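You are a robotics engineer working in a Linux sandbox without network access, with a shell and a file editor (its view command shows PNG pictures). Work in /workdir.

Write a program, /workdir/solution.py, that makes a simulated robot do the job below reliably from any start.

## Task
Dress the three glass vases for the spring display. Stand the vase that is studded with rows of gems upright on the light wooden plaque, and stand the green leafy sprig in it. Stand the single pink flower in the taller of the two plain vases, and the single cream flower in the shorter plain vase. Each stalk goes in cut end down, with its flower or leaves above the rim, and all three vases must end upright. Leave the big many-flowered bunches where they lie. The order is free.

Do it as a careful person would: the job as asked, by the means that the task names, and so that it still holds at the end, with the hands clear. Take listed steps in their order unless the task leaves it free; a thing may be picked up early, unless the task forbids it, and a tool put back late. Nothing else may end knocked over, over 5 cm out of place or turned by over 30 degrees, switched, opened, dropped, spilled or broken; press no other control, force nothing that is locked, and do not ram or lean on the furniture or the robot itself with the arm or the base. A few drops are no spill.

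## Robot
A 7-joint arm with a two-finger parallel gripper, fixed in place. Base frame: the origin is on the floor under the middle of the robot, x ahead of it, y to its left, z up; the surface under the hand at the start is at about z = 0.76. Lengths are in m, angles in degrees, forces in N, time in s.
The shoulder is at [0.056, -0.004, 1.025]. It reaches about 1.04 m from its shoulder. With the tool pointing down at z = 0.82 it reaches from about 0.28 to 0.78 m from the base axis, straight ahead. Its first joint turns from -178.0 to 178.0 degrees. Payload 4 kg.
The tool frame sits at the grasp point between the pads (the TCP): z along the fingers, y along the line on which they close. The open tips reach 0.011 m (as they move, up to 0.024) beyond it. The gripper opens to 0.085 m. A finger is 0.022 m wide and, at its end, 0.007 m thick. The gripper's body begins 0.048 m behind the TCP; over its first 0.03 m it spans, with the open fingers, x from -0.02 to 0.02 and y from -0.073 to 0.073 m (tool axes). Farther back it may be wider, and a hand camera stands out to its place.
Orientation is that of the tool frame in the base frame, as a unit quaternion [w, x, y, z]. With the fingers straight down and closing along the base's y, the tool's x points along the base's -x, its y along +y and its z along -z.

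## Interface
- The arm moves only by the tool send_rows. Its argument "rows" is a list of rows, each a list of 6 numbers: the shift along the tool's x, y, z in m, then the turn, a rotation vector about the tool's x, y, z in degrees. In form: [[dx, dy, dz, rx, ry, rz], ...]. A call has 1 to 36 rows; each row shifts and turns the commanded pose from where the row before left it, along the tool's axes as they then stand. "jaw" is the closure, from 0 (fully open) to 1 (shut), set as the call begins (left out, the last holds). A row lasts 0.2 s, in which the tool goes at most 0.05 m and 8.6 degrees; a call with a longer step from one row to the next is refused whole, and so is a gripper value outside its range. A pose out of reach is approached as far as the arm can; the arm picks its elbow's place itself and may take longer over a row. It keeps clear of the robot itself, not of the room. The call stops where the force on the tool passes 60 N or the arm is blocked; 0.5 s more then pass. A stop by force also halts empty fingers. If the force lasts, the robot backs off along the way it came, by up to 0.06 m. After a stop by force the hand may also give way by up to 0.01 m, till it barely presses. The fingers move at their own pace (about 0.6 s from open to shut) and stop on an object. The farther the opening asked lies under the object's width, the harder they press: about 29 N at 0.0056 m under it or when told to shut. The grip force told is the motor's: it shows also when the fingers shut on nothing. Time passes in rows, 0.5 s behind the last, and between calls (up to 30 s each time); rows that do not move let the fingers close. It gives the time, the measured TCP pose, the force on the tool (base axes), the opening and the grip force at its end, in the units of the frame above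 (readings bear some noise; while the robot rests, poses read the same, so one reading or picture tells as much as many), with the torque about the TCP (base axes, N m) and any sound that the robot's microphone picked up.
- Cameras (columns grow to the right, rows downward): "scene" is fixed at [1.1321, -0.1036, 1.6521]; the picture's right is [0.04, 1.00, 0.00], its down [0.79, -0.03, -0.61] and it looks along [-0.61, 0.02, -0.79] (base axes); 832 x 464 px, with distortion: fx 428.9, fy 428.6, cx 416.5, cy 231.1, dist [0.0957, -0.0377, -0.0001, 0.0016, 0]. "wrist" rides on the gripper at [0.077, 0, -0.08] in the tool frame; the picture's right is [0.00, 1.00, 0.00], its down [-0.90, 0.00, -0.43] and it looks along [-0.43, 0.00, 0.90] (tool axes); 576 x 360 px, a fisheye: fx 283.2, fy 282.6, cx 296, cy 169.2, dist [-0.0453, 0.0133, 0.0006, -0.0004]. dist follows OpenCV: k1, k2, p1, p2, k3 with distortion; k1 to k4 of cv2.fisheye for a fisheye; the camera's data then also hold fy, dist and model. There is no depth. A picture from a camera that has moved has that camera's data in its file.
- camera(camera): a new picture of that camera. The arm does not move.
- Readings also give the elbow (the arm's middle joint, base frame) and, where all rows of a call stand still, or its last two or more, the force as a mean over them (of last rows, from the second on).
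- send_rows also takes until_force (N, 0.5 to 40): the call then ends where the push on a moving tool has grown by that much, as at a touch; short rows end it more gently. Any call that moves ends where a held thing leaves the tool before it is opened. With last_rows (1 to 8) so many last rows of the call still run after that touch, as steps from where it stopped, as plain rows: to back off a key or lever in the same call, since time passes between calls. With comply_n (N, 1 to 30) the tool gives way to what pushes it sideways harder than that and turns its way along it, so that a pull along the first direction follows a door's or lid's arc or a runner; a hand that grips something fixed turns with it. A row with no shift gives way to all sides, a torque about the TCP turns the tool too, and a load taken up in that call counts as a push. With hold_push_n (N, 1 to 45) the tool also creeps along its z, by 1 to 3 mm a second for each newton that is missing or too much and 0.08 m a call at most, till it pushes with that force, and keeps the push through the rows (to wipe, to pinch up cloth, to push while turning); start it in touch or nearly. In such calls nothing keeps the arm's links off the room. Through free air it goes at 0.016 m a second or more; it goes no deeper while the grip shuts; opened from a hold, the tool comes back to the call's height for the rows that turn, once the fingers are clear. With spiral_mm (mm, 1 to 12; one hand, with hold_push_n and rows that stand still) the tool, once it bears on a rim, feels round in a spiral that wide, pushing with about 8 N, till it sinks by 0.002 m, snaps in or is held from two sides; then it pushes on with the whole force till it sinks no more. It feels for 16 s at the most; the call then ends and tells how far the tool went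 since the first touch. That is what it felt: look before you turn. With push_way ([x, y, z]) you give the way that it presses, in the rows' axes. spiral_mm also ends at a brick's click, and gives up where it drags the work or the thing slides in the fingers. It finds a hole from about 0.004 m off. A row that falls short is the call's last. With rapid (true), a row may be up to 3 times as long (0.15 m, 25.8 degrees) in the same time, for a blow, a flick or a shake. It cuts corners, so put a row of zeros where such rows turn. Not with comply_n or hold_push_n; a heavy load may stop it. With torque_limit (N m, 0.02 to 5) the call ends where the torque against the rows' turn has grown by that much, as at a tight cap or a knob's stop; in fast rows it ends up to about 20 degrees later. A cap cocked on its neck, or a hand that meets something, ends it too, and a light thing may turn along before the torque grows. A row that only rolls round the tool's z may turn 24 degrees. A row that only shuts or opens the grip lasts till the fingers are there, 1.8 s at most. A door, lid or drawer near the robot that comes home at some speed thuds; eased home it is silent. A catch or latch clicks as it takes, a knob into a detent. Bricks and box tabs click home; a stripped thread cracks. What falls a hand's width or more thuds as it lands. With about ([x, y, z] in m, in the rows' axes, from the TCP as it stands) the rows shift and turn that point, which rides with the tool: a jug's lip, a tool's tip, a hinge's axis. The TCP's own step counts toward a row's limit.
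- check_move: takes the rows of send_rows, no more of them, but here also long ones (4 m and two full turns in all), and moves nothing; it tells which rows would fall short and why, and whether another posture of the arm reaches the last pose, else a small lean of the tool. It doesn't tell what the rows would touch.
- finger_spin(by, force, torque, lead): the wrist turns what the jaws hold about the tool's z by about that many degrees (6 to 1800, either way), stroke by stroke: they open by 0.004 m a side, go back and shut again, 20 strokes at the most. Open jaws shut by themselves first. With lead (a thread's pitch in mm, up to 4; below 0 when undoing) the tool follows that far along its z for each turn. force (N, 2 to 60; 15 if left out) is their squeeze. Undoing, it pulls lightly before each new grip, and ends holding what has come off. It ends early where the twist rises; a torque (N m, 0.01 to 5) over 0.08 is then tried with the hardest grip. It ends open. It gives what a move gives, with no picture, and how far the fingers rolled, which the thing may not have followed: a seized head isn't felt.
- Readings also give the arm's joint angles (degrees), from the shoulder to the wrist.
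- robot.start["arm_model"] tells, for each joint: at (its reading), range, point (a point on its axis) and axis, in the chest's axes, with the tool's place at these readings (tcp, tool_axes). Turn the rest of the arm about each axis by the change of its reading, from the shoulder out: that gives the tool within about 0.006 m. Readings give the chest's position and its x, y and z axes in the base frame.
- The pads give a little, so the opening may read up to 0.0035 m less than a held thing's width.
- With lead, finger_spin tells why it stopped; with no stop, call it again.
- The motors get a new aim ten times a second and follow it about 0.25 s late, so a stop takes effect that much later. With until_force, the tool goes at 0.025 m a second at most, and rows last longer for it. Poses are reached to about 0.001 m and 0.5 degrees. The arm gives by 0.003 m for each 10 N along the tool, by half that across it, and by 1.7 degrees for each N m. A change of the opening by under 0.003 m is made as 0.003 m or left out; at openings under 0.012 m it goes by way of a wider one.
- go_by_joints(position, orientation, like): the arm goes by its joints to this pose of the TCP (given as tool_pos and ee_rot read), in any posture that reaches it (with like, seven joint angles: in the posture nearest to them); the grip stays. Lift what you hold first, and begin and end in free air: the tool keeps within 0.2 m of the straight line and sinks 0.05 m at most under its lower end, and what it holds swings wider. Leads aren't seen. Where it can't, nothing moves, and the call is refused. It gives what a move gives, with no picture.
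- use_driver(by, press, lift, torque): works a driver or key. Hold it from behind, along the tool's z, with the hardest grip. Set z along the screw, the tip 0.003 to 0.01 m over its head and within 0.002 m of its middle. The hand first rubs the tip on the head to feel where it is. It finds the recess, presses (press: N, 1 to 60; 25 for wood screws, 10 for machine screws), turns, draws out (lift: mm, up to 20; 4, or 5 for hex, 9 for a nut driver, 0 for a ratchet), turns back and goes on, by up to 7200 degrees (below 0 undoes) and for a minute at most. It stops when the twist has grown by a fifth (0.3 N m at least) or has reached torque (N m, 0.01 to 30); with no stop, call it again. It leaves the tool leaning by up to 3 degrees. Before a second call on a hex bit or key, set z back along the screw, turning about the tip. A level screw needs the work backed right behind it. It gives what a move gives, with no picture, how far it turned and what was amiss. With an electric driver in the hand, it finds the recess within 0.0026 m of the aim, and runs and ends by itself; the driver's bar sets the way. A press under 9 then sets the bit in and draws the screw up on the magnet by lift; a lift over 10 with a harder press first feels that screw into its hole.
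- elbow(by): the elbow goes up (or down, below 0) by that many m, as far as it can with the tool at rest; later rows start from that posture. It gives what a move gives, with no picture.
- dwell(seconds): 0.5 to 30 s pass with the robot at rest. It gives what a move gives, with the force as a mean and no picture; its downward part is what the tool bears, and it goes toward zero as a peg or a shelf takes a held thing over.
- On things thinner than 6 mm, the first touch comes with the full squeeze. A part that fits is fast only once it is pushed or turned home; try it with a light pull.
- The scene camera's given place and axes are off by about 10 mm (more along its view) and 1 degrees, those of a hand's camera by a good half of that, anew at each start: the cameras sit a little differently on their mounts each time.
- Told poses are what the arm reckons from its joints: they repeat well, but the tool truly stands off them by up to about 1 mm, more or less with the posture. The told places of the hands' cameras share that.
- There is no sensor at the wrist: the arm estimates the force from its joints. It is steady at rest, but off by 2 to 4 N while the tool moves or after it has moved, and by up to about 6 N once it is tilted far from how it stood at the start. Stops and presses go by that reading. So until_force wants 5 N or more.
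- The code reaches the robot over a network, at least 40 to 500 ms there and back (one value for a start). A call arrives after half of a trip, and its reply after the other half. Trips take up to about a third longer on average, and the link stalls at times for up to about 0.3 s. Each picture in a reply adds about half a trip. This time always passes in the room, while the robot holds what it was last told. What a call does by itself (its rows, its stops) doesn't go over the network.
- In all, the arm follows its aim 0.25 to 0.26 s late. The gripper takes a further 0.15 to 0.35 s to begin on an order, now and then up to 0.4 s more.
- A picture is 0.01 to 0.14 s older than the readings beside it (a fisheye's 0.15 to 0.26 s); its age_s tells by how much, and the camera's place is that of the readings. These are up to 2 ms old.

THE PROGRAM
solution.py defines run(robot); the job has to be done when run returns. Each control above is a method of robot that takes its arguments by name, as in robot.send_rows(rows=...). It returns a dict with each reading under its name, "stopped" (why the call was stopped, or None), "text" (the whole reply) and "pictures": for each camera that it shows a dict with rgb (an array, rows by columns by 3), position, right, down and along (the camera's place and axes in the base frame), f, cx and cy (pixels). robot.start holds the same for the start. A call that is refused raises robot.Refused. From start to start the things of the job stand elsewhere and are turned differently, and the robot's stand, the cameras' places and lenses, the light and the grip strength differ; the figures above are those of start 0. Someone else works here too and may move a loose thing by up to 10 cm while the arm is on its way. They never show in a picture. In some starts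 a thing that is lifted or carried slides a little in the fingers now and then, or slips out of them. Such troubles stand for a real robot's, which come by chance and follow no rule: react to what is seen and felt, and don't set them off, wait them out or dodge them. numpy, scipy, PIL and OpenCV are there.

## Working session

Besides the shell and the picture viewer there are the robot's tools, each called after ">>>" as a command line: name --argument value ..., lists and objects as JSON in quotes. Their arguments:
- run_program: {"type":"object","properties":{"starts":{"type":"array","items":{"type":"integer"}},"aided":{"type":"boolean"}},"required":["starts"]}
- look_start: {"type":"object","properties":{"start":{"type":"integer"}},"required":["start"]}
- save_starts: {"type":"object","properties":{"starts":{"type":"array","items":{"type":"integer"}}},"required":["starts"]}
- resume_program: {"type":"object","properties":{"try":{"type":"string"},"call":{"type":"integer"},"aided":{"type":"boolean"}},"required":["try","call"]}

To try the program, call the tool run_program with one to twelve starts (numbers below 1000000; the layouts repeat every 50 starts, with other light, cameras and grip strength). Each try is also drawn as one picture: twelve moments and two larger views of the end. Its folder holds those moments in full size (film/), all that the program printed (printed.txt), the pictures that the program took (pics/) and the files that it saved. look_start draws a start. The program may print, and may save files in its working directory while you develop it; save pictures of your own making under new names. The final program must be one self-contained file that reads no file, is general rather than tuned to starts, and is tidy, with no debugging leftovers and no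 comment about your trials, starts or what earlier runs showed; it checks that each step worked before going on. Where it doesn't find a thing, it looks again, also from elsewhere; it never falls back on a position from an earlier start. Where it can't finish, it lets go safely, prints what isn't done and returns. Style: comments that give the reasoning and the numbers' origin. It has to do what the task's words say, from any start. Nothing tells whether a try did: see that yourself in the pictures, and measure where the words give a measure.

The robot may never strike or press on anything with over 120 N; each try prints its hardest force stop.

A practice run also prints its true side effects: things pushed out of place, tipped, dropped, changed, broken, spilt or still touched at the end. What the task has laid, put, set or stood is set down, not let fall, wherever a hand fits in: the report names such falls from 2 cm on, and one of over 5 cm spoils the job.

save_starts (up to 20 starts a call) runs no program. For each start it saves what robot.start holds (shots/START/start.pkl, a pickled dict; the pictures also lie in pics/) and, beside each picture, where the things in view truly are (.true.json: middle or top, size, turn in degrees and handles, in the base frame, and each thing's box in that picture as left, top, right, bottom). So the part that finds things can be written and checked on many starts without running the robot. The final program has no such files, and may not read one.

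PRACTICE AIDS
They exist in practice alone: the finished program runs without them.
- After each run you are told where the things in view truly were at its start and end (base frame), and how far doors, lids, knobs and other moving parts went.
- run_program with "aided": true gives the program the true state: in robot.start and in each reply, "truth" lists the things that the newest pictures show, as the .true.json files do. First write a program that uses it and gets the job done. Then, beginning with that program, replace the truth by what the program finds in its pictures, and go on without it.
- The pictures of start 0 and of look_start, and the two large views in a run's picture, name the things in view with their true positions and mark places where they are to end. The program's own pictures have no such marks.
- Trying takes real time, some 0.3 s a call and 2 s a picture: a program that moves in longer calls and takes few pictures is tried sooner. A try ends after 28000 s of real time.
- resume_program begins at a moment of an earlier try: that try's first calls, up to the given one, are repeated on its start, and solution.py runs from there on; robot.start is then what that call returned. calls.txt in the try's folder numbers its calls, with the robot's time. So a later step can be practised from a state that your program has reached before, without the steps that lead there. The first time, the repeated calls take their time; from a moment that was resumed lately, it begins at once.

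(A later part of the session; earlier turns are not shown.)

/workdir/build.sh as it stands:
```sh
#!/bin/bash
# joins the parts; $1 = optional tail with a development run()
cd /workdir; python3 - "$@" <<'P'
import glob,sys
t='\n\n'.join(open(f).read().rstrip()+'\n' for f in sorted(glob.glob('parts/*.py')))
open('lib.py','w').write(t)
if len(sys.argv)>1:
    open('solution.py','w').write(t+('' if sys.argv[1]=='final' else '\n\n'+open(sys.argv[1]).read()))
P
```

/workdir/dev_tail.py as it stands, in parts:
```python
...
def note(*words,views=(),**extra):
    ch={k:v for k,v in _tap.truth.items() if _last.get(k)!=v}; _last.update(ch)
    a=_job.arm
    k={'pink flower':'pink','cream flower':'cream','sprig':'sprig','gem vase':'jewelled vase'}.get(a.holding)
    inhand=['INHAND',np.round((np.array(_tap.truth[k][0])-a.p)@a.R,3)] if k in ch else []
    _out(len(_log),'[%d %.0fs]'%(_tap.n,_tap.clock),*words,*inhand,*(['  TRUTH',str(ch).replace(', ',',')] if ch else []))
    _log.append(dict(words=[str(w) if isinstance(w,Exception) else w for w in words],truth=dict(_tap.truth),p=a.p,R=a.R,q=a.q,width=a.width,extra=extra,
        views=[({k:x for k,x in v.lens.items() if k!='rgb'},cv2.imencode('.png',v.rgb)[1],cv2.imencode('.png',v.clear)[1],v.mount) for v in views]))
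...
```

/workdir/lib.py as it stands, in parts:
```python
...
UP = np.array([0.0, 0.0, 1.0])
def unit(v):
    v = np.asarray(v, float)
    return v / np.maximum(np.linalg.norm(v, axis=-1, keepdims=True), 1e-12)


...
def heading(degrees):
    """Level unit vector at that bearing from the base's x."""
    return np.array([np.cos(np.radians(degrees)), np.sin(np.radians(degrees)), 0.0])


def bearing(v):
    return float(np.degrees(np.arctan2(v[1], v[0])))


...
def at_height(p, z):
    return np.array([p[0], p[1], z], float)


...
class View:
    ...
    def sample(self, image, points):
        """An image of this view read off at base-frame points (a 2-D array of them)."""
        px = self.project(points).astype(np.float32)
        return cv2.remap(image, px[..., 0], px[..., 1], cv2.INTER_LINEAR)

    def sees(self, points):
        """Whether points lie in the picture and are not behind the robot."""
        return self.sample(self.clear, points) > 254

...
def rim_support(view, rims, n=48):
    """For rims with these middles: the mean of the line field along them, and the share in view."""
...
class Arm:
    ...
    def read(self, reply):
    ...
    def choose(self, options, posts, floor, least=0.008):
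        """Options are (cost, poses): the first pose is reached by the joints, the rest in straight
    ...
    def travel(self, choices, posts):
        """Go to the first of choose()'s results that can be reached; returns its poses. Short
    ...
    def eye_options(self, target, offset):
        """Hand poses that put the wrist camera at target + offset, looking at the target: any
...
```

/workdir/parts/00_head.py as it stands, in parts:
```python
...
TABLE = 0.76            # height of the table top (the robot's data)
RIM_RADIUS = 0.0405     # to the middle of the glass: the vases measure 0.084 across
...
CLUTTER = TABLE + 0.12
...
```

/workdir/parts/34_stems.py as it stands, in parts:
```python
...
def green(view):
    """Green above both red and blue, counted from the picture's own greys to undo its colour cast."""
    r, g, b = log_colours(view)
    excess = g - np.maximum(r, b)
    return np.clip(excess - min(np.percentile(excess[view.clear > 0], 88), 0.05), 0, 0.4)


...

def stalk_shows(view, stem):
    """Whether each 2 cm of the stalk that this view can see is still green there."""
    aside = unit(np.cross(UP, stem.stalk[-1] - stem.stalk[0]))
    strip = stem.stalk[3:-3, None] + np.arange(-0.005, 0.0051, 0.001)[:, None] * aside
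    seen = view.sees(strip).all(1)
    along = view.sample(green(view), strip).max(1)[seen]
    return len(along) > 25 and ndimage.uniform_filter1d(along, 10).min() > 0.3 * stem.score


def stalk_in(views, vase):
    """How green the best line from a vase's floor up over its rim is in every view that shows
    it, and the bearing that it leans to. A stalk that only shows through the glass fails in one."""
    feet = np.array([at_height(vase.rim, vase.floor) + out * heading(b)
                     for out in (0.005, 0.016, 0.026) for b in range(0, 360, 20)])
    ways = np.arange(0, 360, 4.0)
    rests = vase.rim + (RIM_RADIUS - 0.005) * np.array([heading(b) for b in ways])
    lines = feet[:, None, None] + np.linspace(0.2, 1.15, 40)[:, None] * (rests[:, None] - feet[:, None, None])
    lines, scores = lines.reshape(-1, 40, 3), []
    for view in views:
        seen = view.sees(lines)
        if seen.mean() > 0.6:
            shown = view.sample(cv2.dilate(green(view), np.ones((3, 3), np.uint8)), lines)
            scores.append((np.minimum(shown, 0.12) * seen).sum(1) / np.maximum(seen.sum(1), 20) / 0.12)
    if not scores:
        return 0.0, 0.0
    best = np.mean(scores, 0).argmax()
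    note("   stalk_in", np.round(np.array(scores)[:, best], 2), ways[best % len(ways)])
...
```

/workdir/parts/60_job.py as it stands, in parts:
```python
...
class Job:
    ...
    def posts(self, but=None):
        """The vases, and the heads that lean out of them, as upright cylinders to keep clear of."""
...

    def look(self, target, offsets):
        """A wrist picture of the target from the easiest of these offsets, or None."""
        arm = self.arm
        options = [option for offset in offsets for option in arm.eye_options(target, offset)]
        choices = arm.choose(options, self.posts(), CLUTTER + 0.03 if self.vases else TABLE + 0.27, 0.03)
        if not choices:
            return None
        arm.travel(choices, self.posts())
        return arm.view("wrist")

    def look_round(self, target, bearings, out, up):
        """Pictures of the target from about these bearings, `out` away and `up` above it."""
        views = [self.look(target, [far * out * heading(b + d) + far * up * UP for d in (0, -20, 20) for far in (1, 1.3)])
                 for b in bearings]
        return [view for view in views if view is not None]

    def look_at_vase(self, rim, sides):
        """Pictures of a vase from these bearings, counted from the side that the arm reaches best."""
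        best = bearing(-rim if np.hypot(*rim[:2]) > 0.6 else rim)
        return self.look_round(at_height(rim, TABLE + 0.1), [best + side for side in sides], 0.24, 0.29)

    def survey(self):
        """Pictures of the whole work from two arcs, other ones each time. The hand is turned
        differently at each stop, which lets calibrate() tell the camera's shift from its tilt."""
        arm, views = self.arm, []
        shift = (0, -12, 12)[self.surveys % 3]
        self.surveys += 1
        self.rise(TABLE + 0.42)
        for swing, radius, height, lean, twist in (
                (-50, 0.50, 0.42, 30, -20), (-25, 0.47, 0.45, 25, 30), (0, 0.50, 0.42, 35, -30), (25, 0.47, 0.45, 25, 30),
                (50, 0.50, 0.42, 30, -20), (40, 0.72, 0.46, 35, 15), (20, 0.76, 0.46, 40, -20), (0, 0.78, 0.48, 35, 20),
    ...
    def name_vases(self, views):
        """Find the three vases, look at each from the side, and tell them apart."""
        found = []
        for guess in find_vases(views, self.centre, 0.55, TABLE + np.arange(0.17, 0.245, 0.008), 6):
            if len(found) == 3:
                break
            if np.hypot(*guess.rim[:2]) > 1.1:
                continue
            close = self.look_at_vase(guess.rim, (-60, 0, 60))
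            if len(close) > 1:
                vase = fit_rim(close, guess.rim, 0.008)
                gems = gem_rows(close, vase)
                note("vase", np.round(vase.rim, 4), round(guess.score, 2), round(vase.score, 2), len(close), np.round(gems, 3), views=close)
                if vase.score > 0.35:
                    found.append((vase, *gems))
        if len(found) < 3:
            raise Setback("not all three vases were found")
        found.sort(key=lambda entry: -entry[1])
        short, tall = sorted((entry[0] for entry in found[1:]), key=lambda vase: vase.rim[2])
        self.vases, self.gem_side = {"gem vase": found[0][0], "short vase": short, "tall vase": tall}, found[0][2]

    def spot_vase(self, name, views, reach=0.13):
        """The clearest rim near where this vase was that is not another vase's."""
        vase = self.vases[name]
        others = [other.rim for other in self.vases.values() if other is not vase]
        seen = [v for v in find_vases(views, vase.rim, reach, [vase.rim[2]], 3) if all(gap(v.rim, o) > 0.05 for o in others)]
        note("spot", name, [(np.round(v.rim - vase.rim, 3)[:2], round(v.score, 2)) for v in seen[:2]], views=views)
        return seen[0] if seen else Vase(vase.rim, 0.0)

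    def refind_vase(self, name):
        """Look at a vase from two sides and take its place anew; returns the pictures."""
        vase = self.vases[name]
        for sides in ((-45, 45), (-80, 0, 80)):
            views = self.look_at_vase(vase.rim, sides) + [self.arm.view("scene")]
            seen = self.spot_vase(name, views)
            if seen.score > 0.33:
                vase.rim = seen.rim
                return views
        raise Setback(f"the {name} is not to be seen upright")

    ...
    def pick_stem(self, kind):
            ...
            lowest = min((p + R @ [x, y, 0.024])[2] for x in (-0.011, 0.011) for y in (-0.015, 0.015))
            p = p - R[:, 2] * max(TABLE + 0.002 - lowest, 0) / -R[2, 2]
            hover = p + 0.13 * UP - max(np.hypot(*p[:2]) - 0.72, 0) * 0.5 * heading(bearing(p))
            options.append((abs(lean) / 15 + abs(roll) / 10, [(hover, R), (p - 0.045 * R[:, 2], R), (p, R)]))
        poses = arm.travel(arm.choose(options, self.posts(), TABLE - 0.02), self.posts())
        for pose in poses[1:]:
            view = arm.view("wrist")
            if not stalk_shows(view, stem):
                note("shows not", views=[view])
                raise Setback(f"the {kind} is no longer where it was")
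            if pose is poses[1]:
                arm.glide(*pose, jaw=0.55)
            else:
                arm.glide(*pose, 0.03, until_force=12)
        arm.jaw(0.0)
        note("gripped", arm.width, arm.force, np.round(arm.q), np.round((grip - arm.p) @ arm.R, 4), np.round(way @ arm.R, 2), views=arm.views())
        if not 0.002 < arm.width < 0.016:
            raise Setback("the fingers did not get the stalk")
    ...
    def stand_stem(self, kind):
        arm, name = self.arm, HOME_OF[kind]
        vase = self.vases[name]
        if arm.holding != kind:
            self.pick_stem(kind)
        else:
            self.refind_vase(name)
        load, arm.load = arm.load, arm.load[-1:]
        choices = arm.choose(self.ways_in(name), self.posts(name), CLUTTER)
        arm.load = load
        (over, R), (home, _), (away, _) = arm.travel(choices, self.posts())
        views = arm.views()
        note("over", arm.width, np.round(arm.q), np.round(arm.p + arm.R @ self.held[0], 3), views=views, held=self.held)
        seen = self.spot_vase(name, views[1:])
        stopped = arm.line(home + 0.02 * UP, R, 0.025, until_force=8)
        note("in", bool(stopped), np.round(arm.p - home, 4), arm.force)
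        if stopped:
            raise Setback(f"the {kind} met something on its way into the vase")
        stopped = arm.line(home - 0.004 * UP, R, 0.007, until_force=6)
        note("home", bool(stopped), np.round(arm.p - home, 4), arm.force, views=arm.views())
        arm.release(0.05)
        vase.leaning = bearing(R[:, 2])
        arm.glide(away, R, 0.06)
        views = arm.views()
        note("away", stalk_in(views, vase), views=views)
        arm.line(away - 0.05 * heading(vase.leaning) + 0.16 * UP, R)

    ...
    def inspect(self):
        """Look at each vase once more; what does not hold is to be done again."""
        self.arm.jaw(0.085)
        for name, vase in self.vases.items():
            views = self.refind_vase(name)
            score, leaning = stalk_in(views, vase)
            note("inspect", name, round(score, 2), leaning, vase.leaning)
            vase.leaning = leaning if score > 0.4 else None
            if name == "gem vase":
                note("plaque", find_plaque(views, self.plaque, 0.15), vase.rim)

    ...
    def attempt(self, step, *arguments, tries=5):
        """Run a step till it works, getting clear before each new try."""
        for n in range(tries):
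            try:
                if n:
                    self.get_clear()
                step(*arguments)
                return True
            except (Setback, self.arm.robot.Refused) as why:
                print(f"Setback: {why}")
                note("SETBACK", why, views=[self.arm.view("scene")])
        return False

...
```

View /workdir/v/a.png

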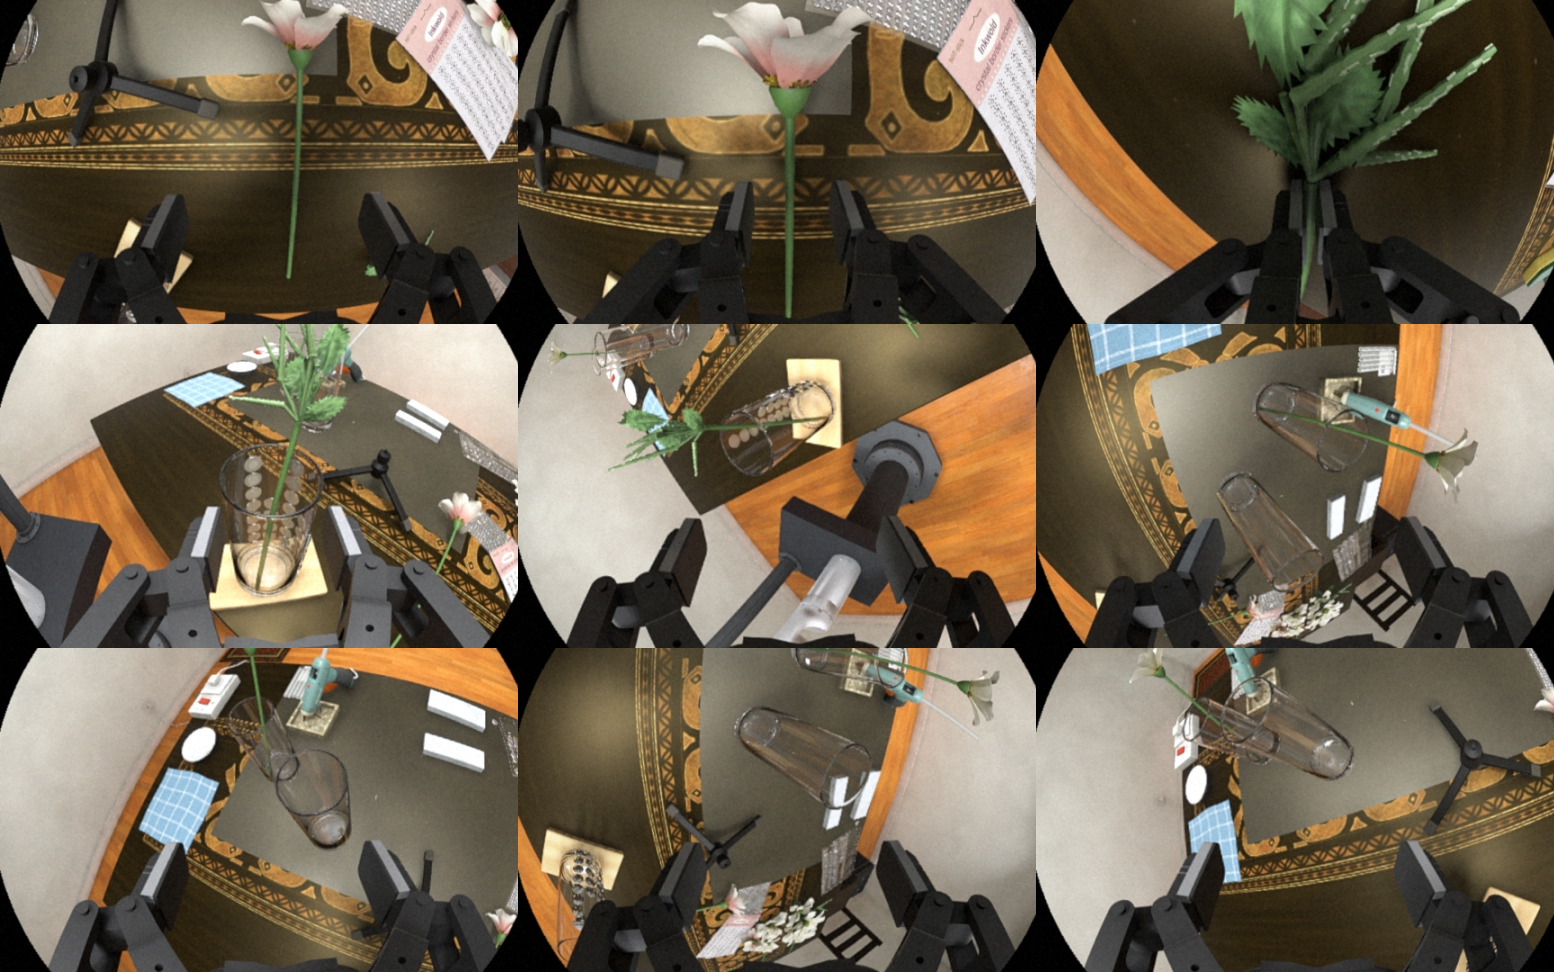

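```bash
cd /workdir && python3 - <<'E'
p='parts/34_stems.py'; t=open(p).read()
a=t.index('def stalk_shows')
t=t[:a]+'''def stalk_shows(view, stem):
    """Whether the bare stalk, as far as this view can see it, is still green where it was found."""
    aside = unit(np.cross(UP, stem.stalk[-1] - stem.stalk[0]))
    strip = stem.stalk[5:-15, None] + np.arange(-0.005, 0.0051, 0.001)[:, None] * aside
    along = view.sample(green(view), strip).max(1)[view.sees(strip).all(1)]
    note("   shows", len(along), round(float((along > 0.3 * stem.score).mean()), 2), views=[view], stalk=stem.stalk)
    return len(along) > 20 and (along > 0.3 * stem.score).mean() > 0.8


def stalk_in(views, vase):
    """How green the best line from a vase's floor up over its rim is (0 to 1), and the bearing that
    it leans to. By the geometric mean of the views, a stalk that is only behind the glass fails."""
    feet = np.array([at_height(vase.rim, vase.floor) + out * heading(b)
                     for out in (0.005, 0.016, 0.026) for b in range(0, 360, 20)])
    ways = np.arange(0, 360, 4.0)
    rests = vase.rim + (RIM_RADIUS - 0.005) * np.array([heading(b) for b in ways])
    lines = feet[:, None, None] + np.linspace(0.2, 1.15, 40)[:, None] * (rests[:, None] - feet[:, None, None])
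    lines, scores = lines.reshape(-1, 40, 3), []
    for view in views:
        seen = view.sees(lines)
        shown = view.sample(cv2.dilate(green(view), np.ones((5, 5), np.uint8)), lines)
        scores.append((np.minimum(shown / 0.1, 1) * seen).sum(1) / np.maximum(seen.sum(1), 20))
    score = np.prod(scores, 0) ** (1 / len(scores))
    note("   stalk_in", np.round(np.array(scores)[:, score.argmax()], 2), ways[score.argmax() % len(ways)])
    return float(score.max()), float(ways[score.argmax() % len(ways)])
'''
open(p,'w').write(t)
p='parts/60_job.py'; t=open(p).read()
t=t.replace('''    def look(self, target, offsets):
        """A wrist picture of the target from the easiest of these offsets, or None."""
        arm = self.arm
        options = [option for offset in offsets for option in arm.eye_options(target, offset)]
        choices = arm.choose(options, self.posts(), CLUTTER + 0.03 if self.vases else TABLE + 0.27, 0.03)
        if not choices:
            return None
        arm.travel(choices, self.posts())
        return arm.view("wrist")

    def look_round(self, target, bearings, out, up):
        """Pictures of the target from about these bearings, `out` away and `up` above it."""
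        views = [self.look(target, [far * out * heading(b + d) + far * up * UP for d in (0, -20, 20) for far in (1, 1.3)])
                 for b in bearings]
        return [view for view in views if view is not None]

    def look_at_vase(self, rim, sides):
        """Pictures of a vase from these bearings, counted from the side that the arm reaches best."""
        best = bearing(-rim if np.hypot(*rim[:2]) > 0.6 else rim)
        return self.look_round(at_height(rim, TABLE + 0.1), [best + side for side in sides], 0.24, 0.29)
''','''    def look_round(self, target, bearings, out, up):
        """Wrist pictures of the target from about these bearings, `out` away and `up` above it.
        Where the arm can't get there, the view from the opposite side does nearly as well."""
        arm, views = self.arm, []
        floor = CLUTTER + 0.03 if self.vases else TABLE + 0.27      # over the vases while they are not known
        for side in bearings:
            for swings in ((0, -15, 15), (180, 165, 195), (-35, 35, 145, 215)):
                options = [option for swing in swings for far in (1, 1.3)
                           for option in arm.eye_options(target, far * (out * heading(side + swing) + up * UP))]
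                choices = arm.choose(options, self.posts(), floor, 0.03)
                if choices:
                    arm.travel(choices, self.posts())
                    views.append(arm.view("wrist"))
                    break
        return views

    def look_at_vase(self, rim, sides):
        """Pictures of a vase from these bearings, counted from the robot's side of it."""
        return self.look_round(at_height(rim, TABLE + 0.1), [bearing(-rim) + side for side in sides], 0.24, 0.29)
''')
t=t.replace("for sides in ((-45, 45), (-80, 0, 80)):","for sides in ((-55, 55), (-80, 0, 80)):")
t=t.replace('''                note("shows not", views=[view])
''','')
t=t.replace('note("away", stalk_in(views, vase), views=views)','note("away", stalk_in(views[:1], vase)[1], views=views)')
t=t.replace('score, leaning = stalk_in(views, vase)','score, leaning = stalk_in(views[:-1], vase)')
t=t.replace('leaning if score > 0.4','leaning if score > 0.3')
t=t.replace('''        seen = self.spot_vase(name, views[1:])
''','''        note("support", np.round(rim_support(views[1], vase.rim[None]), 2).T, rim=vase.rim)
''')
t=t.replace('''                print(f"Setback: {why}")
''','')
t=t.replace('''        note("spot", name, [(np.round(v.rim - vase.rim, 3)[:2], round(v.score, 2)) for v in seen[:2]], views=views)''','''        note("spot", name, [(np.round(v.rim - vase.rim, 3)[:2].tolist(), round(v.score, 2)) for v in seen[:2]], views=views, rim=vase.rim)''')
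t=t.replace('''len(close), np.round(gems, 3), views=close)''','''len(close), np.round(gems, 3).tolist(), views=close, rim=vase.rim)''')
open(p,'w').write(t)
E
./build.sh dev_tail.py && python3 -c "import solution"
```

```text
(no output)
```

>>> run_program --starts '[1,4,5,8,9,10,21,24]' --aided true

```text
start 1: the program ran to its end; ended at 377 s after 224 calls; force stops 0; side effects: none; picture: runs/009_start1/film.png
truly, at the start (base frame, m): jewelled vase middle [0.47, 0.02, 0.852], turned -105.0 degrees; wooden plaque middle [0.312, -0.18, 0.767], turned 56.0 degrees; magnolia stem middle [0.483, 0.193, 0.781], turned 88.0 degrees; short vase top [0.898, -0.062, 0.777], turned 78.0 degrees; magnolia stem middle [0.505, -0.453, 0.787], turned -163.0 degrees; green sprig middle [0.3, -0.52, 0.781], turned -90.0 degrees; gem vase top [0.468, 0.019, 0.776], turned -105.0 degrees; tripod leg middle [0.571, -0.209, 0.786], turned to -0.0 degrees (shut 0.0, open 62.0); table tripod middle [0.614, -0.266, 0.827], turned 8.0 degrees; polishing cloth middle [0.628, 0.333, 0.761], its own corners [[0.521, 0.43, 0.761], [0.529, 0.232, 0.761], [0.728, 0.24, 0.761], [0.72, 0.437, 0.761]], 100% lying open
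truly, at the end (base frame, m): jewelled vase middle [0.317, -0.179, 0.866], turned -109.0 degrees; wooden plaque middle [0.312, -0.18, 0.767], turned 56.0 degrees; magnolia stem middle [0.926, -0.067, 0.929], turned 35.0 degrees; magnolia stem middle [0.847, -0.207, 0.934], turned 150.0 degrees; green sprig middle [0.336, -0.136, 0.94], turned -140.0 degrees; tall vase middle [0.833, -0.202, 0.873], turned -32.0 degrees; table tripod middle [0.614, -0.266, 0.827], turned 8.0 degrees; tripod leg middle [0.686, -0.256, 0.786], turned to -0.0 degrees (shut 0.0, open 62.0); tripod leg middle [0.571, -0.209, 0.786], turned to -0.0 degrees (shut 0.0, open 62.0); tripod leg middle [0.587, -0.332, 0.786], turned to -0.0 degrees (shut 0.0, open 62.0); medium vase middle [0.898, -0.062, 0.856], turned 78.0 degrees; poster board middle [0.886, -0.153, 0.76], turned -90.0 degrees; narrow marbled block middle [0.963, -0.265, 0.771], turned -88.0 degrees
truly, parts that move: tripod leg turns from 0 (shut) to 62 (open) degrees: -0 at the start, -0 to -0 on the way, -0 at the end; tripod leg turns from 0 (shut) to 62 (open) degrees: -0 at the start, -0 to -0 on the way, -0 at the end; tripod leg turns from 0 (shut) to 62 (open) degrees: -0 at the start, -0 to -0 on the way, -0 at the end; tripod leg turns from 0 (shut) to 62 (open) degrees: -0 at the start, -0 to -0 on the way, -0 at the end; loaded glue stick slides from 0 (shut) to 95 (open) mm: 0 at the start, 0 to 0 on the way, 0 at the end; glue gun trigger turns from 0 (shut) to 20 (open) degrees: -0 at the start, -0 to -0 on the way, -0 at the end

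start 4: the program ran to its end; ended at 46 s after 23 calls; force stops 0; side effects: none; picture: runs/009_start4/film.png
truly, at the start (base frame, m): jewelled vase middle [0.206, 0.346, 0.852], turned 81.0 degrees; wooden plaque middle [0.508, 0.247, 0.767], turned 111.0 degrees; magnolia stem middle [0.17, 0.584, 0.781], turned 133.0 degrees; short vase top [0.433, 0.719, 0.777], turned 80.0 degrees; magnolia stem middle [0.642, 0.143, 0.787], turned -118.0 degrees; tall vase top [0.634, 0.575, 0.777], turned -149.0 degrees; green sprig middle [0.544, -0.05, 0.781], turned -45.0 degrees; gem vase top [0.209, 0.347, 0.776], turned 81.0 degrees
truly, at the end (base frame, m): jewelled vase middle [0.206, 0.346, 0.852], turned 81.0 degrees; wooden plaque middle [0.508, 0.247, 0.767], turned 111.0 degrees; magnolia stem middle [0.17, 0.584, 0.781], turned 133.0 degrees; short vase top [0.433, 0.719, 0.777], turned 80.0 degrees; magnolia stem middle [0.642, 0.143, 0.787], turned -118.0 degrees; tall vase top [0.634, 0.575, 0.777], turned -149.0 degrees; green sprig middle [0.544, -0.05, 0.781], turned -45.0 degrees
truly, parts that move: tripod leg turns from 0 (shut) to 62 (open) degrees: -0 at the start, -0 to -0 on the way, -0 at the end; tripod leg turns from 0 (shut) to 62 (open) degrees: -0 at the start, -0 to -0 on the way, -0 at the end; tripod leg turns from 0 (shut) to 62 (open) degrees: -0 at the start, -0 to -0 on the way, -0 at the end
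CRASH ile "solution.py", line 895, in find_things
    agree = calibrate(views, self.centre)
  File "solution.py", line 189, in calibrate
    mounts = [next(v.mount for v in views if v.fisheye == kind) for kind in (True, False)]
              ~~~~^^^^^^^^^^^^^^^^^^^^^^^^^^^^^^^^^^^^^^^^^^^^^
StopIteration

start 5: the program ran to its end; ended at 343 s after 213 calls; force stops 0; side effects: none; picture: runs/009_start5/film.png
truly, at the start (base frame, m): jewelled vase middle [0.357, 0.005, 0.852], turned -121.0 degrees; wooden plaque middle [0.404, -0.2, 0.767], turned 48.0 degrees; magnolia stem middle [0.433, 0.243, 0.781], turned 88.0 degrees; short vase top [0.918, -0.039, 0.777], turned -173.0 degrees; magnolia stem middle [0.455, -0.403, 0.787], turned -163.0 degrees; tall vase top [0.744, 0.056, 0.777], turned -128.0 degrees; green sprig middle [0.25, -0.47, 0.781], turned -90.0 degrees; table tripod middle [0.564, -0.216, 0.827], turned 8.0 degrees; tripod leg middle [0.537, -0.282, 0.786], turned to -0.0 degrees (shut 0.0, open 62.0); tripod leg middle [0.521, -0.159, 0.786], turned to -0.0 degrees (shut 0.0, open 62.0); tripod leg middle [0.636, -0.206, 0.786], turned to -0.0 degrees (shut 0.0, open 62.0)
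truly, at the end (base frame, m): jewelled vase middle [0.404, -0.196, 0.866], turned -125.0 degrees; wooden plaque middle [0.404, -0.2, 0.767], turned 48.0 degrees; magnolia stem middle [0.942, -0.023, 0.928], turned 78.0 degrees; magnolia stem middle [0.749, 0.07, 0.934], turned -117.0 degrees; green sprig middle [0.449, -0.181, 0.94], turned -142.0 degrees; gem vase top [0.401, -0.196, 0.79], turned -125.0 degrees; tall vase middle [0.744, 0.056, 0.873], turned -128.0 degrees; table tripod middle [0.564, -0.216, 0.827], turned 8.0 degrees; tripod leg middle [0.636, -0.206, 0.786], turned to -0.0 degrees (shut 0.0, open 62.0); tripod leg middle [0.521, -0.159, 0.786], turned to -0.0 degrees (shut 0.0, open 62.0); medium vase middle [0.918, -0.039, 0.856], turned -173.0 degrees; poster board middle [0.836, -0.103, 0.76], turned -90.0 degrees; tripod leg middle [0.537, -0.282, 0.786], turned to -0.0 degrees (shut 0.0, open 62.0); loaded glue stick middle [1.028, 0.085, 0.967], slid to 0.0 (shut 0.0, open 0.095); narrow marbled block middle [0.913, -0.215, 0.771], turned -88.0 degrees
truly, parts that move: tripod leg turns from 0 (shut) to 62 (open) degrees: -0 at the start, -0 to -0 on the way, -0 at the end; tripod leg turns from 0 (shut) to 62 (open) degrees: -0 at the start, -0 to -0 on the way, -0 at the end; tripod leg turns from 0 (shut) to 62 (open) degrees: -0 at the start, -0 to -0 on the way, -0 at the end; tripod leg turns from 0 (shut) to 62 (open) degrees: -0 at the start, -0 to -0 on the way, -0 at the end; loaded glue stick slides from 0 (shut) to 95 (open) mm: 0 at the start, 0 to 0 on the way, 0 at the end; glue gun trigger turns from 0 (shut) to 20 (open) degrees: -0 at the start, -0 to -0 on the way, -0 at the end; wire stand turns from 0 (shut) to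 100 (open) degrees: -0 at the start, -0 to -0 on the way, -0 at the end

start 8: the program ran to its end; ended at 434 s after 229 calls; force stops 0; side effects: none; picture: runs/009_start8/film.png
truly, at the start (base frame, m): jewelled vase middle [0.26, 0.332, 0.852], turned 45.0 degrees; wooden plaque middle [0.505, 0.2, 0.767], turned -118.0 degrees; magnolia stem middle [0.24, 0.513, 0.781], turned 133.0 degrees; magnolia stem middle [0.713, 0.073, 0.787], turned -118.0 degrees; tall vase top [0.788, 0.43, 0.777], turned 111.0 degrees; green sprig middle [0.798, -0.2, 0.781], turned -55.0 degrees; medium vase middle [0.482, 0.521, 0.856], turned -134.0 degrees; tripod leg middle [0.586, 0.292, 0.786], turned to -0.0 degrees (shut 0.0, open 62.0); table tripod middle [0.658, 0.282, 0.827], turned 53.0 degrees; tripod leg middle [0.701, 0.339, 0.786], turned to -0.0 degrees (shut 0.0, open 62.0); tripod leg middle [0.685, 0.216, 0.786], turned to -0.0 degrees (shut 0.0, open 62.0); tall vase middle [0.788, 0.43, 0.873], turned 111.0 degrees
truly, at the end (base frame, m): jewelled vase middle [0.505, 0.201, 0.866], turned 45.0 degrees; wooden plaque middle [0.505, 0.2, 0.767], turned -118.0 degrees; magnolia stem middle [0.468, 0.545, 0.929], turned 176.0 degrees; magnolia stem middle [0.799, 0.439, 0.934], turned -146.0 degrees; green sprig middle [0.501, 0.242, 0.945], turned -116.0 degrees; table tripod middle [0.658, 0.282, 0.827], turned 53.0 degrees; tripod leg middle [0.685, 0.216, 0.786], turned to -0.0 degrees (shut 0.0, open 62.0); tripod leg middle [0.701, 0.339, 0.786], turned to -0.0 degrees (shut 0.0, open 62.0); tall vase middle [0.788, 0.43, 0.873], turned 111.0 degrees; tripod leg middle [0.586, 0.292, 0.786], turned to -0.0 degrees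 (shut 0.0, open 62.0)
truly, parts that move: tripod leg turns from 0 (shut) to 62 (open) degrees: -0 at the start, -0 to -0 on the way, -0 at the end; tripod leg turns from 0 (shut) to 62 (open) degrees: -0 at the start, -0 to -0 on the way, -0 at the end; tripod leg turns from 0 (shut) to 62 (open) degrees: -0 at the start, -0 to -0 on the way, -0 at the end; tripod leg turns from 0 (shut) to 62 (open) degrees: -0 at the start, -0 to -0 on the way, -0 at the end; loaded glue stick slides from 0 (shut) to 95 (open) mm: 0 at the start, 0 to 0 on the way, 0 at the end; wire stand turns from 0 (shut) to 100 (open) degrees: -0 at the start, -0 to -0 on the way, -0 at the end; glue gun trigger turns from 0 (shut) to 20 (open) degrees: -0 at the start, -0 to -0 on the way, -0 at the end

start 9: the program ran to its end; ended at 45 s after 23 calls; force stops 0; side effects: none; picture: runs/009_start9/film.png
truly, at the start (base frame, m): jewelled vase middle [0.334, 0.352, 0.852], turned 137.0 degrees; wooden plaque middle [0.394, 0.179, 0.767], turned -177.0 degrees; magnolia stem middle [0.205, 0.548, 0.781], turned 134.0 degrees; short vase top [0.49, 0.689, 0.777], turned -22.0 degrees; magnolia stem middle [0.677, 0.108, 0.787], turned -118.0 degrees; tall vase top [0.516, 0.497, 0.777], turned 16.0 degrees; green sprig middle [0.58, -0.085, 0.781], turned -45.0 degrees; tripod leg middle [0.551, 0.327, 0.786], turned to -0.0 degrees (shut 0.0, open 62.0); table tripod middle [0.622, 0.318, 0.827], turned 53.0 degrees; tripod leg middle [0.65, 0.251, 0.786], turned to -0.0 degrees (shut 0.0, open 62.0); tall vase middle [0.516, 0.497, 0.873], turned 16.0 degrees; tripod leg middle [0.666, 0.375, 0.786], turned to -0.0 degrees (shut 0.0, open 62.0)
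truly, at the end (base frame, m): jewelled vase middle [0.334, 0.352, 0.852], turned 137.0 degrees; wooden plaque middle [0.394, 0.179, 0.767], turned -177.0 degrees; magnolia stem middle [0.205, 0.548, 0.781], turned 134.0 degrees; magnolia stem middle [0.677, 0.108, 0.787], turned -118.0 degrees; tall vase top [0.516, 0.497, 0.777], turned 16.0 degrees; green sprig middle [0.58, -0.085, 0.781], turned -45.0 degrees
truly, parts that move: tripod leg turns from 0 (shut) to 62 (open) degrees: -0 at the start, -0 to -0 on the way, -0 at the end; tripod leg turns from 0 (shut) to 62 (open) degrees: -0 at the start, -0 to -0 on the way, -0 at the end; tripod leg turns from 0 (shut) to 62 (open) degrees: -0 at the start, -0 to -0 on the way, -0 at the end; tripod leg turns from 0 (shut) to 62 (open) degrees: -0 at the start, -0 to -0 on the way, -0 at the end
CRASH ile "solution.py", line 895, in find_things
    agree = calibrate(views, self.centre)
  File "solution.py", line 189, in calibrate
    mounts = [next(v.mount for v in views if v.fisheye == kind) for kind in (True, False)]
              ~~~~^^^^^^^^^^^^^^^^^^^^^^^^^^^^^^^^^^^^^^^^^^^^^
StopIteration

start 10: the program ran to its end; ended at 385 s after 235 calls; force stops 0; side effects: none; picture: runs/009_start10/film.png
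truly, at the start (base frame, m): jewelled vase middle [0.273, 0.276, 0.852], turned -131.0 degrees; wooden plaque middle [0.535, 0.211, 0.767], turned 6.0 degrees; magnolia stem middle [0.276, 0.548, 0.781], turned 133.0 degrees; short vase top [0.572, 0.698, 0.777], turned -91.0 degrees; magnolia stem middle [0.748, 0.108, 0.787], turned -118.0 degrees; green sprig middle [0.651, -0.085, 0.781], turned -45.0 degrees; gem vase top [0.27, 0.276, 0.776], turned -131.0 degrees; tall vase middle [0.639, 0.409, 0.873], turned -54.0 degrees; tripod leg middle [0.622, 0.327, 0.786], turned to -0.0 degrees (shut 0.0, open 62.0); table tripod middle [0.693, 0.317, 0.827], turned 53.0 degrees; tripod leg middle [0.721, 0.251, 0.786], turned to -0.0 degrees (shut 0.0, open 62.0); tripod leg middle [0.737, 0.374, 0.786], turned to -0.0 degrees (shut 0.0, open 62.0)
truly, at the end (base frame, m): jewelled vase middle [0.534, 0.212, 0.866], turned -131.0 degrees; wooden plaque middle [0.535, 0.211, 0.767], turned 6.0 degrees; magnolia stem middle [0.584, 0.723, 0.929], turned 109.0 degrees; magnolia stem middle [0.63, 0.421, 0.934], turned -76.0 degrees; green sprig middle [0.52, 0.261, 0.94], turned -87.0 degrees; table tripod middle [0.693, 0.317, 0.827], turned 53.0 degrees; tall vase middle [0.639, 0.409, 0.873], turned -54.0 degrees; tripod leg middle [0.721, 0.251, 0.786], turned to -0.0 degrees (shut 0.0, open 62.0); tripod leg middle [0.622, 0.327, 0.786], turned to -0.0 degrees (shut 0.0, open 62.0)
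truly, parts that move: tripod leg turns from 0 (shut) to 62 (open) degrees: -0 at the start, -0 to -0 on the way, -0 at the end; tripod leg turns from 0 (shut) to 62 (open) degrees: -0 at the start, -0 to -0 on the way, -0 at the end; tripod leg turns from 0 (shut) to 62 (open) degrees: -0 at the start, -0 to -0 on the way, -0 at the end; tripod leg turns from 0 (shut) to 62 (open) degrees: -0 at the start, -0 to -0 on the way, -0 at the end; loaded glue stick slides from 0 (shut) to 95 (open) mm: 0 at the start, 0 to 0 on the way, 0 at the end; outlet switch turns from -12 (shut) to 12 (open) degrees: 12 at the start, 12 to 12 on the way, 12 at the end; wire stand turns from 0 (shut) to 100 (open) degrees: -0 at the start, -0 to -0 on the way, -0 at the end; glue gun trigger turns from 0 (shut) to 20 (open) degrees: -0 at the start, -0 to -0 on the way, -0 at the end

start 21: the program ran to its end; ended at 791 s after 430 calls; force stops 0; side effects: magnolia stem on the floor; magnolia stem was dropped, not set down; picture: runs/009_start21/film.png
truly, at the start (base frame, m): jewelled vase middle [0.366, 0.257, 0.852], turned -63.0 degrees; wooden plaque middle [0.484, 0.142, 0.767], turned 10.0 degrees; magnolia stem middle [0.276, 0.549, 0.781], turned 134.0 degrees; short vase top [0.568, 0.714, 0.777], turned -109.0 degrees; magnolia stem middle [0.748, 0.108, 0.787], turned -118.0 degrees; tall vase top [0.608, 0.538, 0.777], turned 155.0 degrees; green sprig middle [0.805, -0.186, 0.781], turned -69.0 degrees; gem vase top [0.365, 0.255, 0.776], turned -63.0 degrees; tripod leg middle [0.622, 0.327, 0.786], turned to -0.0 degrees (shut 0.0, open 62.0); table tripod middle [0.693, 0.318, 0.827], turned 53.0 degrees; tall vase middle [0.608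, 0.538, 0.873], turned 155.0 degrees; tripod leg middle [0.721, 0.251, 0.786], turned to -0.0 degrees (shut 0.0, open 62.0); tripod leg middle [0.737, 0.375, 0.786], turned to -0.0 degrees (shut 0.0, open 62.0)
truly, at the end (base frame, m): jewelled vase middle [0.483, 0.144, 0.866], turned -62.0 degrees; wooden plaque middle [0.484, 0.142, 0.767], turned 10.0 degrees; magnolia stem middle [0.586, 0.737, 0.929], turned 95.0 degrees; green sprig middle [0.481, 0.19, 0.941], turned -116.0 degrees; gem vase top [0.483, 0.141, 0.79], turned -62.0 degrees; table tripod middle [0.693, 0.318, 0.827], turned 53.0 degrees; tall vase middle [0.609, 0.538, 0.873], turned 156.0 degrees; tripod leg middle [0.622, 0.327, 0.786], turned to -0.0 degrees (shut 0.0, open 62.0); tripod leg middle [0.737, 0.375, 0.786], turned to -0.0 degrees (shut 0.0, open 62.0); tripod leg middle [0.721, 0.251, 0.786], turned to -0.0 degrees (shut 0.0, open 62.0); medium vase middle [0.568, 0.714, 0.856], turned -109.0 degrees; poster board middle [0.805, 0.589, 0.76], turned -45.0 degrees
truly, parts that move: tripod leg turns from 0 (shut) to 62 (open) degrees: -0 at the start, -0 to -0 on the way, -0 at the end; tripod leg turns from 0 (shut) to 62 (open) degrees: -0 at the start, -0 to -0 on the way, -0 at the end; tripod leg turns from 0 (shut) to 62 (open) degrees: -0 at the start, -0 to -0 on the way, -0 at the end; tripod leg turns from 0 (shut) to 62 (open) degrees: -0 at the start, -0 to -0 on the way, -0 at the end; loaded glue stick slides from 0 (shut) to 95 (open) mm: 0 at the start, 0 to 0 on the way, 0 at the end; wire stand turns from 0 (shut) to 100 (open) degrees: -0 at the start, -0 to -0 on the way, -0 at the end; glue gun trigger turns from 0 (shut) to 20 (open) degrees: -0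 at the start, -0 to -0 on the way, -0 at the end
Not done: the pink flower does not stand in the tall vase.

start 24: the program ran to its end; ended at 362 s after 225 calls; force stops 0; side effects: none; picture: runs/009_start24/film.png
truly, at the start (base frame, m): jewelled vase middle [0.351, -0.048, 0.852], turned 134.0 degrees; wooden plaque middle [0.31, -0.241, 0.767], turned -175.0 degrees; magnolia stem middle [0.619, -0.064, 0.781], turned 43.0 degrees; magnolia stem middle [0.178, -0.536, 0.787], turned 152.0 degrees; tall vase top [0.538, -0.459, 0.777], turned 7.0 degrees; green sprig middle [-0.014, -0.438, 0.781], turned -135.0 degrees; gem vase top [0.351, -0.045, 0.776], turned 134.0 degrees; table tripod middle [0.388, -0.481, 0.827], turned -37.0 degrees; tripod leg middle [0.397, -0.41, 0.786], turned to -0.0 degrees (shut 0.0, open 62.0); tripod leg middle [0.322, -0.508, 0.786], turned to -0.0 degrees (shut 0.0, open 62.0); tall vase middle [0.538, -0.459, 0.873], turned 7.0 degrees; tripod leg middle [0.445, -0.525, 0.786], turned to -0.0 degrees (shut 0.0, open 62.0)
truly, at the end (base frame, m): jewelled vase middle [0.31, -0.241, 0.866], turned 136.0 degrees; wooden plaque middle [0.31, -0.241, 0.767], turned -175.0 degrees; magnolia stem middle [0.702, -0.573, 0.929], turned -20.0 degrees; magnolia stem middle [0.537, -0.474, 0.934], turned 76.0 degrees; tall vase top [0.538, -0.459, 0.777], turned 7.0 degrees; green sprig middle [0.351, -0.212, 0.94], turned -170.0 degrees; gem vase top [0.31, -0.238, 0.79], turned 136.0 degrees; table tripod middle [0.388, -0.481, 0.827], turned -37.0 degrees; tall vase middle [0.538, -0.459, 0.873], turned 7.0 degrees; tripod leg middle [0.397, -0.41, 0.786], turned to -0.0 degrees (shut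 0.0, open 62.0); tripod leg middle [0.322, -0.508, 0.786], turned to -0.0 degrees (shut 0.0, open 62.0); tripod leg middle [0.445, -0.525, 0.786], turned to -0.0 degrees (shut 0.0, open 62.0); medium vase middle [0.694, -0.546, 0.856], turned 2.0 degrees
truly, parts that move: tripod leg turns from 0 (shut) to 62 (open) degrees: -0 at the start, -0 to -0 on the way, -0 at the end; tripod leg turns from 0 (shut) to 62 (open) degrees: -0 at the start, -0 to -0 on the way, -0 at the end; tripod leg turns from 0 (shut) to 62 (open) degrees: -0 at the start, -0 to -0 on the way, -0 at the end; tripod leg turns from 0 (shut) to 62 (open) degrees: -0 at the start, -0 to -0 on the way, -0 at the end; outlet switch turns from -12 (shut) to 12 (open) degrees: 12 at the start, 12 to 12 on the way, 12 at the end; loaded glue stick slides from 0 (shut) to 95 (open) mm: 0 at the start, 0 to 0 on the way, 0 at the end; glue gun trigger turns from 0 (shut) to 20 (open) degrees: -0 at the start, -0 to -0 on the way, -0 at the end; wire stand turns from 0 (shut) to 100 (open) degrees: -0 at the start, -0 to -0 on the way, -0 at the end
```

```bash
cd /workdir && sed -n '/located pink/,$p' runs/009_start21/notes.txt | cut -c1-220 | head -24; for s in 1 5 8 10 24; do echo == $s; grep -E "SETBACK|call " runs/009_start$s/notes.txt | cut -c1-200; grep INHAND runs/009_start$s/notes.txt | sed -E 's/.*\] (lifted|over|in|home|down) .*INHAND (\[[^]]*\]).*/\1\2/' | tr -s ' ' | tr '\n' ' '; echo; done
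```

```text
24 [130 237s] located pink flower [([[0.635, -0.011, 0.761], [0.83, 0.184, 0.798]], 0.276, 0.19, 0.05)]
25 [132 242s]    shows 119 1.0
26 [134 244s]    shows 99 0.96
27 [138 249s] gripped 0.0029 [-0.3  2.6 -0.9] [ 9. 74. -6. 23. -0. 75. 35.] [-0.0004 -0.0005  0.0044] [ 1.   -0.    0.05]   TRUTH {'pink': ([0.749,0.108,0.788],-109.0,83)}
28 [142 253s] lifted 0.0029 INHAND [-0.074 -0.003 -0.002]   TRUTH {'pink': ([0.701,0.098,0.917],-109.0,82)}
29 [149 265s] over 0.0029 [ 67.  29.  24.  82. -55. -18.  41.] [0.608 0.538 1.033] INHAND [-0.075 -0.004 -0.018]   TRUTH {'pink': ([0.605,0.54,1.199],-147.0,14)}
30 [149 265s] support [[0.74 1.  ]]
31 [150 270s] in True [0.006 0.002 0.202] [ 0.9  3.7 -3.3] INHAND [-0.073 -0.004 -0.022]   TRUTH {'pink': ([0.6,0.536,1.146],-148.0,17),'tall vase': ([0.609,0.538,0.873],155.0,0)}
32 [151 270s] SETBACK the pink flower met something on its way into the vase   TRUTH {'tall vase': ([0.608,0.538,0.873],155.0,0)}
33 [159 283s] spot tall vase [([0.002, 0.001], 0.51), ([-0.076, -0.162], 0.34)] INHAND [-0.07  -0.004 -0.035]   TRUTH {'pink': ([0.497,0.338,1.095],-74.0,95)}
34 [164 291s] over 0.0029 [ 68.  29.  26.  81. -54. -18.  39.] [0.609 0.539 1.032] INHAND [-0.071 -0.003 -0.034]   TRUTH {'pink': ([0.592,0.532,1.204],-149.0,24)}
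35 [164 291s] support [[0.72 1.  ]]
36 [166 303s] in False [ 0.0004 -0.0004  0.0199] [-0.2  2.8 -1.4] INHAND [-0.07  -0.004 -0.036]   TRUTH {'pink': ([0.585,0.526,0.968],-150.0,24),'tall vase': ([0.622,0.546,0.877],155.0,8)}
37 [169 307s] home False [ 0.0006  0.0005 -0.0027] [ 0.2  3.1 -1.1] INHAND [-0.071 -0.003 -0.036]   TRUTH {'pink': ([0.585,0.527,0.945],-149.0,24),'tall vase': ([0.627,0.549,0.878],155.0,11)}
38 [173 312s]    stalk_in [0.76] 268.0   TRUTH {'pink': ([0.47,0.442,0.936],-89.0,31),'tall vase': ([0.609,0.538,0.873],156.0,0)}
39 [173 312s] away 268.0
   call 178 go_by_joints stopped: None ['heard: thud, thud, thud']
40 [182 327s] located sprig [([[0.832, -0.35, 0.761], [0.774, -0.153, 0.768]], 0.20600000000000002, 0.2, 0.0)]   TRUTH {'pink': ([0.593,-0.479,0.027],-30.0,83),'sprig': ([0.804,-0.186,0.781],-69.0,0)}
41 [185 334s]    shows 84 1.0
42 [187 336s]    shows 84 1.0
43 [191 341s] gripped 0.0059 [-0.2  2.2  0.5] [ -9.  72.   2.  28.   7.  75. 116.] [-0.0002  0.      0.0215] [ 0.98 -0.01 -0.2 ]   TRUTH {'sprig': ([0.804,-0.187,0.781],-70.0,0)}
44 [195 345s] lifted 0.0059 INHAND [-0.023  0.02   0.011]   TRUTH {'sprig': ([0.768,-0.177,0.91],-69.0,9)}
45 [200 353s] over 0.0059 [-36.  24. -25.  89. -58.  91. 115.] [0.483 0.144 1.005] INHAND [-0.024  0.019  0.01 ]   TRUTH {'sprig': ([0.503,0.15,1.172],-70.0,77)}
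46 [200 353s] support [[0.55 1.  ]]
== 1
lifted[ 0.002 -0.039 0.082] over[ 0.002 -0.04 0.081] down[ 0.002 -0.039 0.081] lifted[-0.076 -0.003 0.015] over[-0.076 -0.002 0.015] in[-0.076 -0.002 0.015] home[-0.076 -0.002 0.016] lifted[-0.077 -0.003 0.009] over[-0.076 -0.003 0.01 ] in[-0.076 -0.003 0.009] home[-0.076 -0.004 0.01 ] lifted[-0.023 0.018 0.005] over[-0.023 0.018 0.005] in[-0.023 0.017 0.004] home[-0.023 0.018 0.005] 
== 5
lifted[0.003 0.038 0.081] over[0.003 0.038 0.081] down[0.004 0.037 0.081] lifted[-0.074 -0.003 0.016] over[-0.075 -0.003 0.016] in[-0.075 -0.003 0.015] home[-0.075 -0.003 0.015] lifted[-0.074 -0.004 0.011] over[-0.073 -0.004 0.011] in[-0.075 -0.004 0.011] home[-0.075 -0.004 0.01 ] lifted[-0.024 0.018 0.004] over[-0.024 0.018 0.004] in[-0.024 0.018 0.004] home[-0.024 0.018 0.005] 
== 8
lifted[-0.001 -0.041 0.087] over[-0.001 -0.041 0.091] down[-0. -0.042 0.09 ] lifted[-0.075 -0.004 0.004] over[-0.075 -0.003 -0.001] in[-0.075 -0.003 -0.001] home[-0.075 -0.003 -0.001] lifted[-0.079 -0.002 0.008] over[-0.079 -0.002 0. ] in[-0.079 -0.002 0.001] home[-0.079 -0.002 0.002] lifted[-0.025 0.019 0.006] over[-0.024 0.019 0.005] in[-0.024 0.019 0.004] home[-0.024 0.02 0.004] 
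== 10
lifted[-0.001 0.04 0.089] over[-0.001 0.041 0.093] down[-0.001 0.04 0.093] lifted[-0.075 -0.001 0.015] over[-0.078 -0.002 0.003] in[-0.077 -0.001 0.005] home[-0.077 -0.002 0.003] lifted[-0.076 -0.002 -0.001] over[-0.076 -0.003 -0.012] in[-0.076 -0.003 -0.011] home[-0.076 -0.004 -0.011] lifted[-0.024 0.018 0.005] over[-0.025 0.019 0.002] in[-0.025 0.018 0.002] home[-0.025 0.019 0.003] 
== 24
lifted[0. 0.041 0.084] over[0.001 0.04 0.084] down[0.002 0.041 0.084] lifted[-0.079 -0.002 0.016] over[-0.078 -0.003 0.015] in[-0.078 -0.002 0.016] home[-0.079 -0.002 0.015] lifted[-0.074 -0.004 0.011] over[-0.075 -0.003 0.01 ] in[-0.074 -0.003 0.01 ] home[-0.075 -0.003 0.01 ] lifted[-0.021 0.018 0.006] over[-0.021 0.018 0.005] in[-0.021 0.018 0.005] home[-0.022 0.018 0.006] 
```

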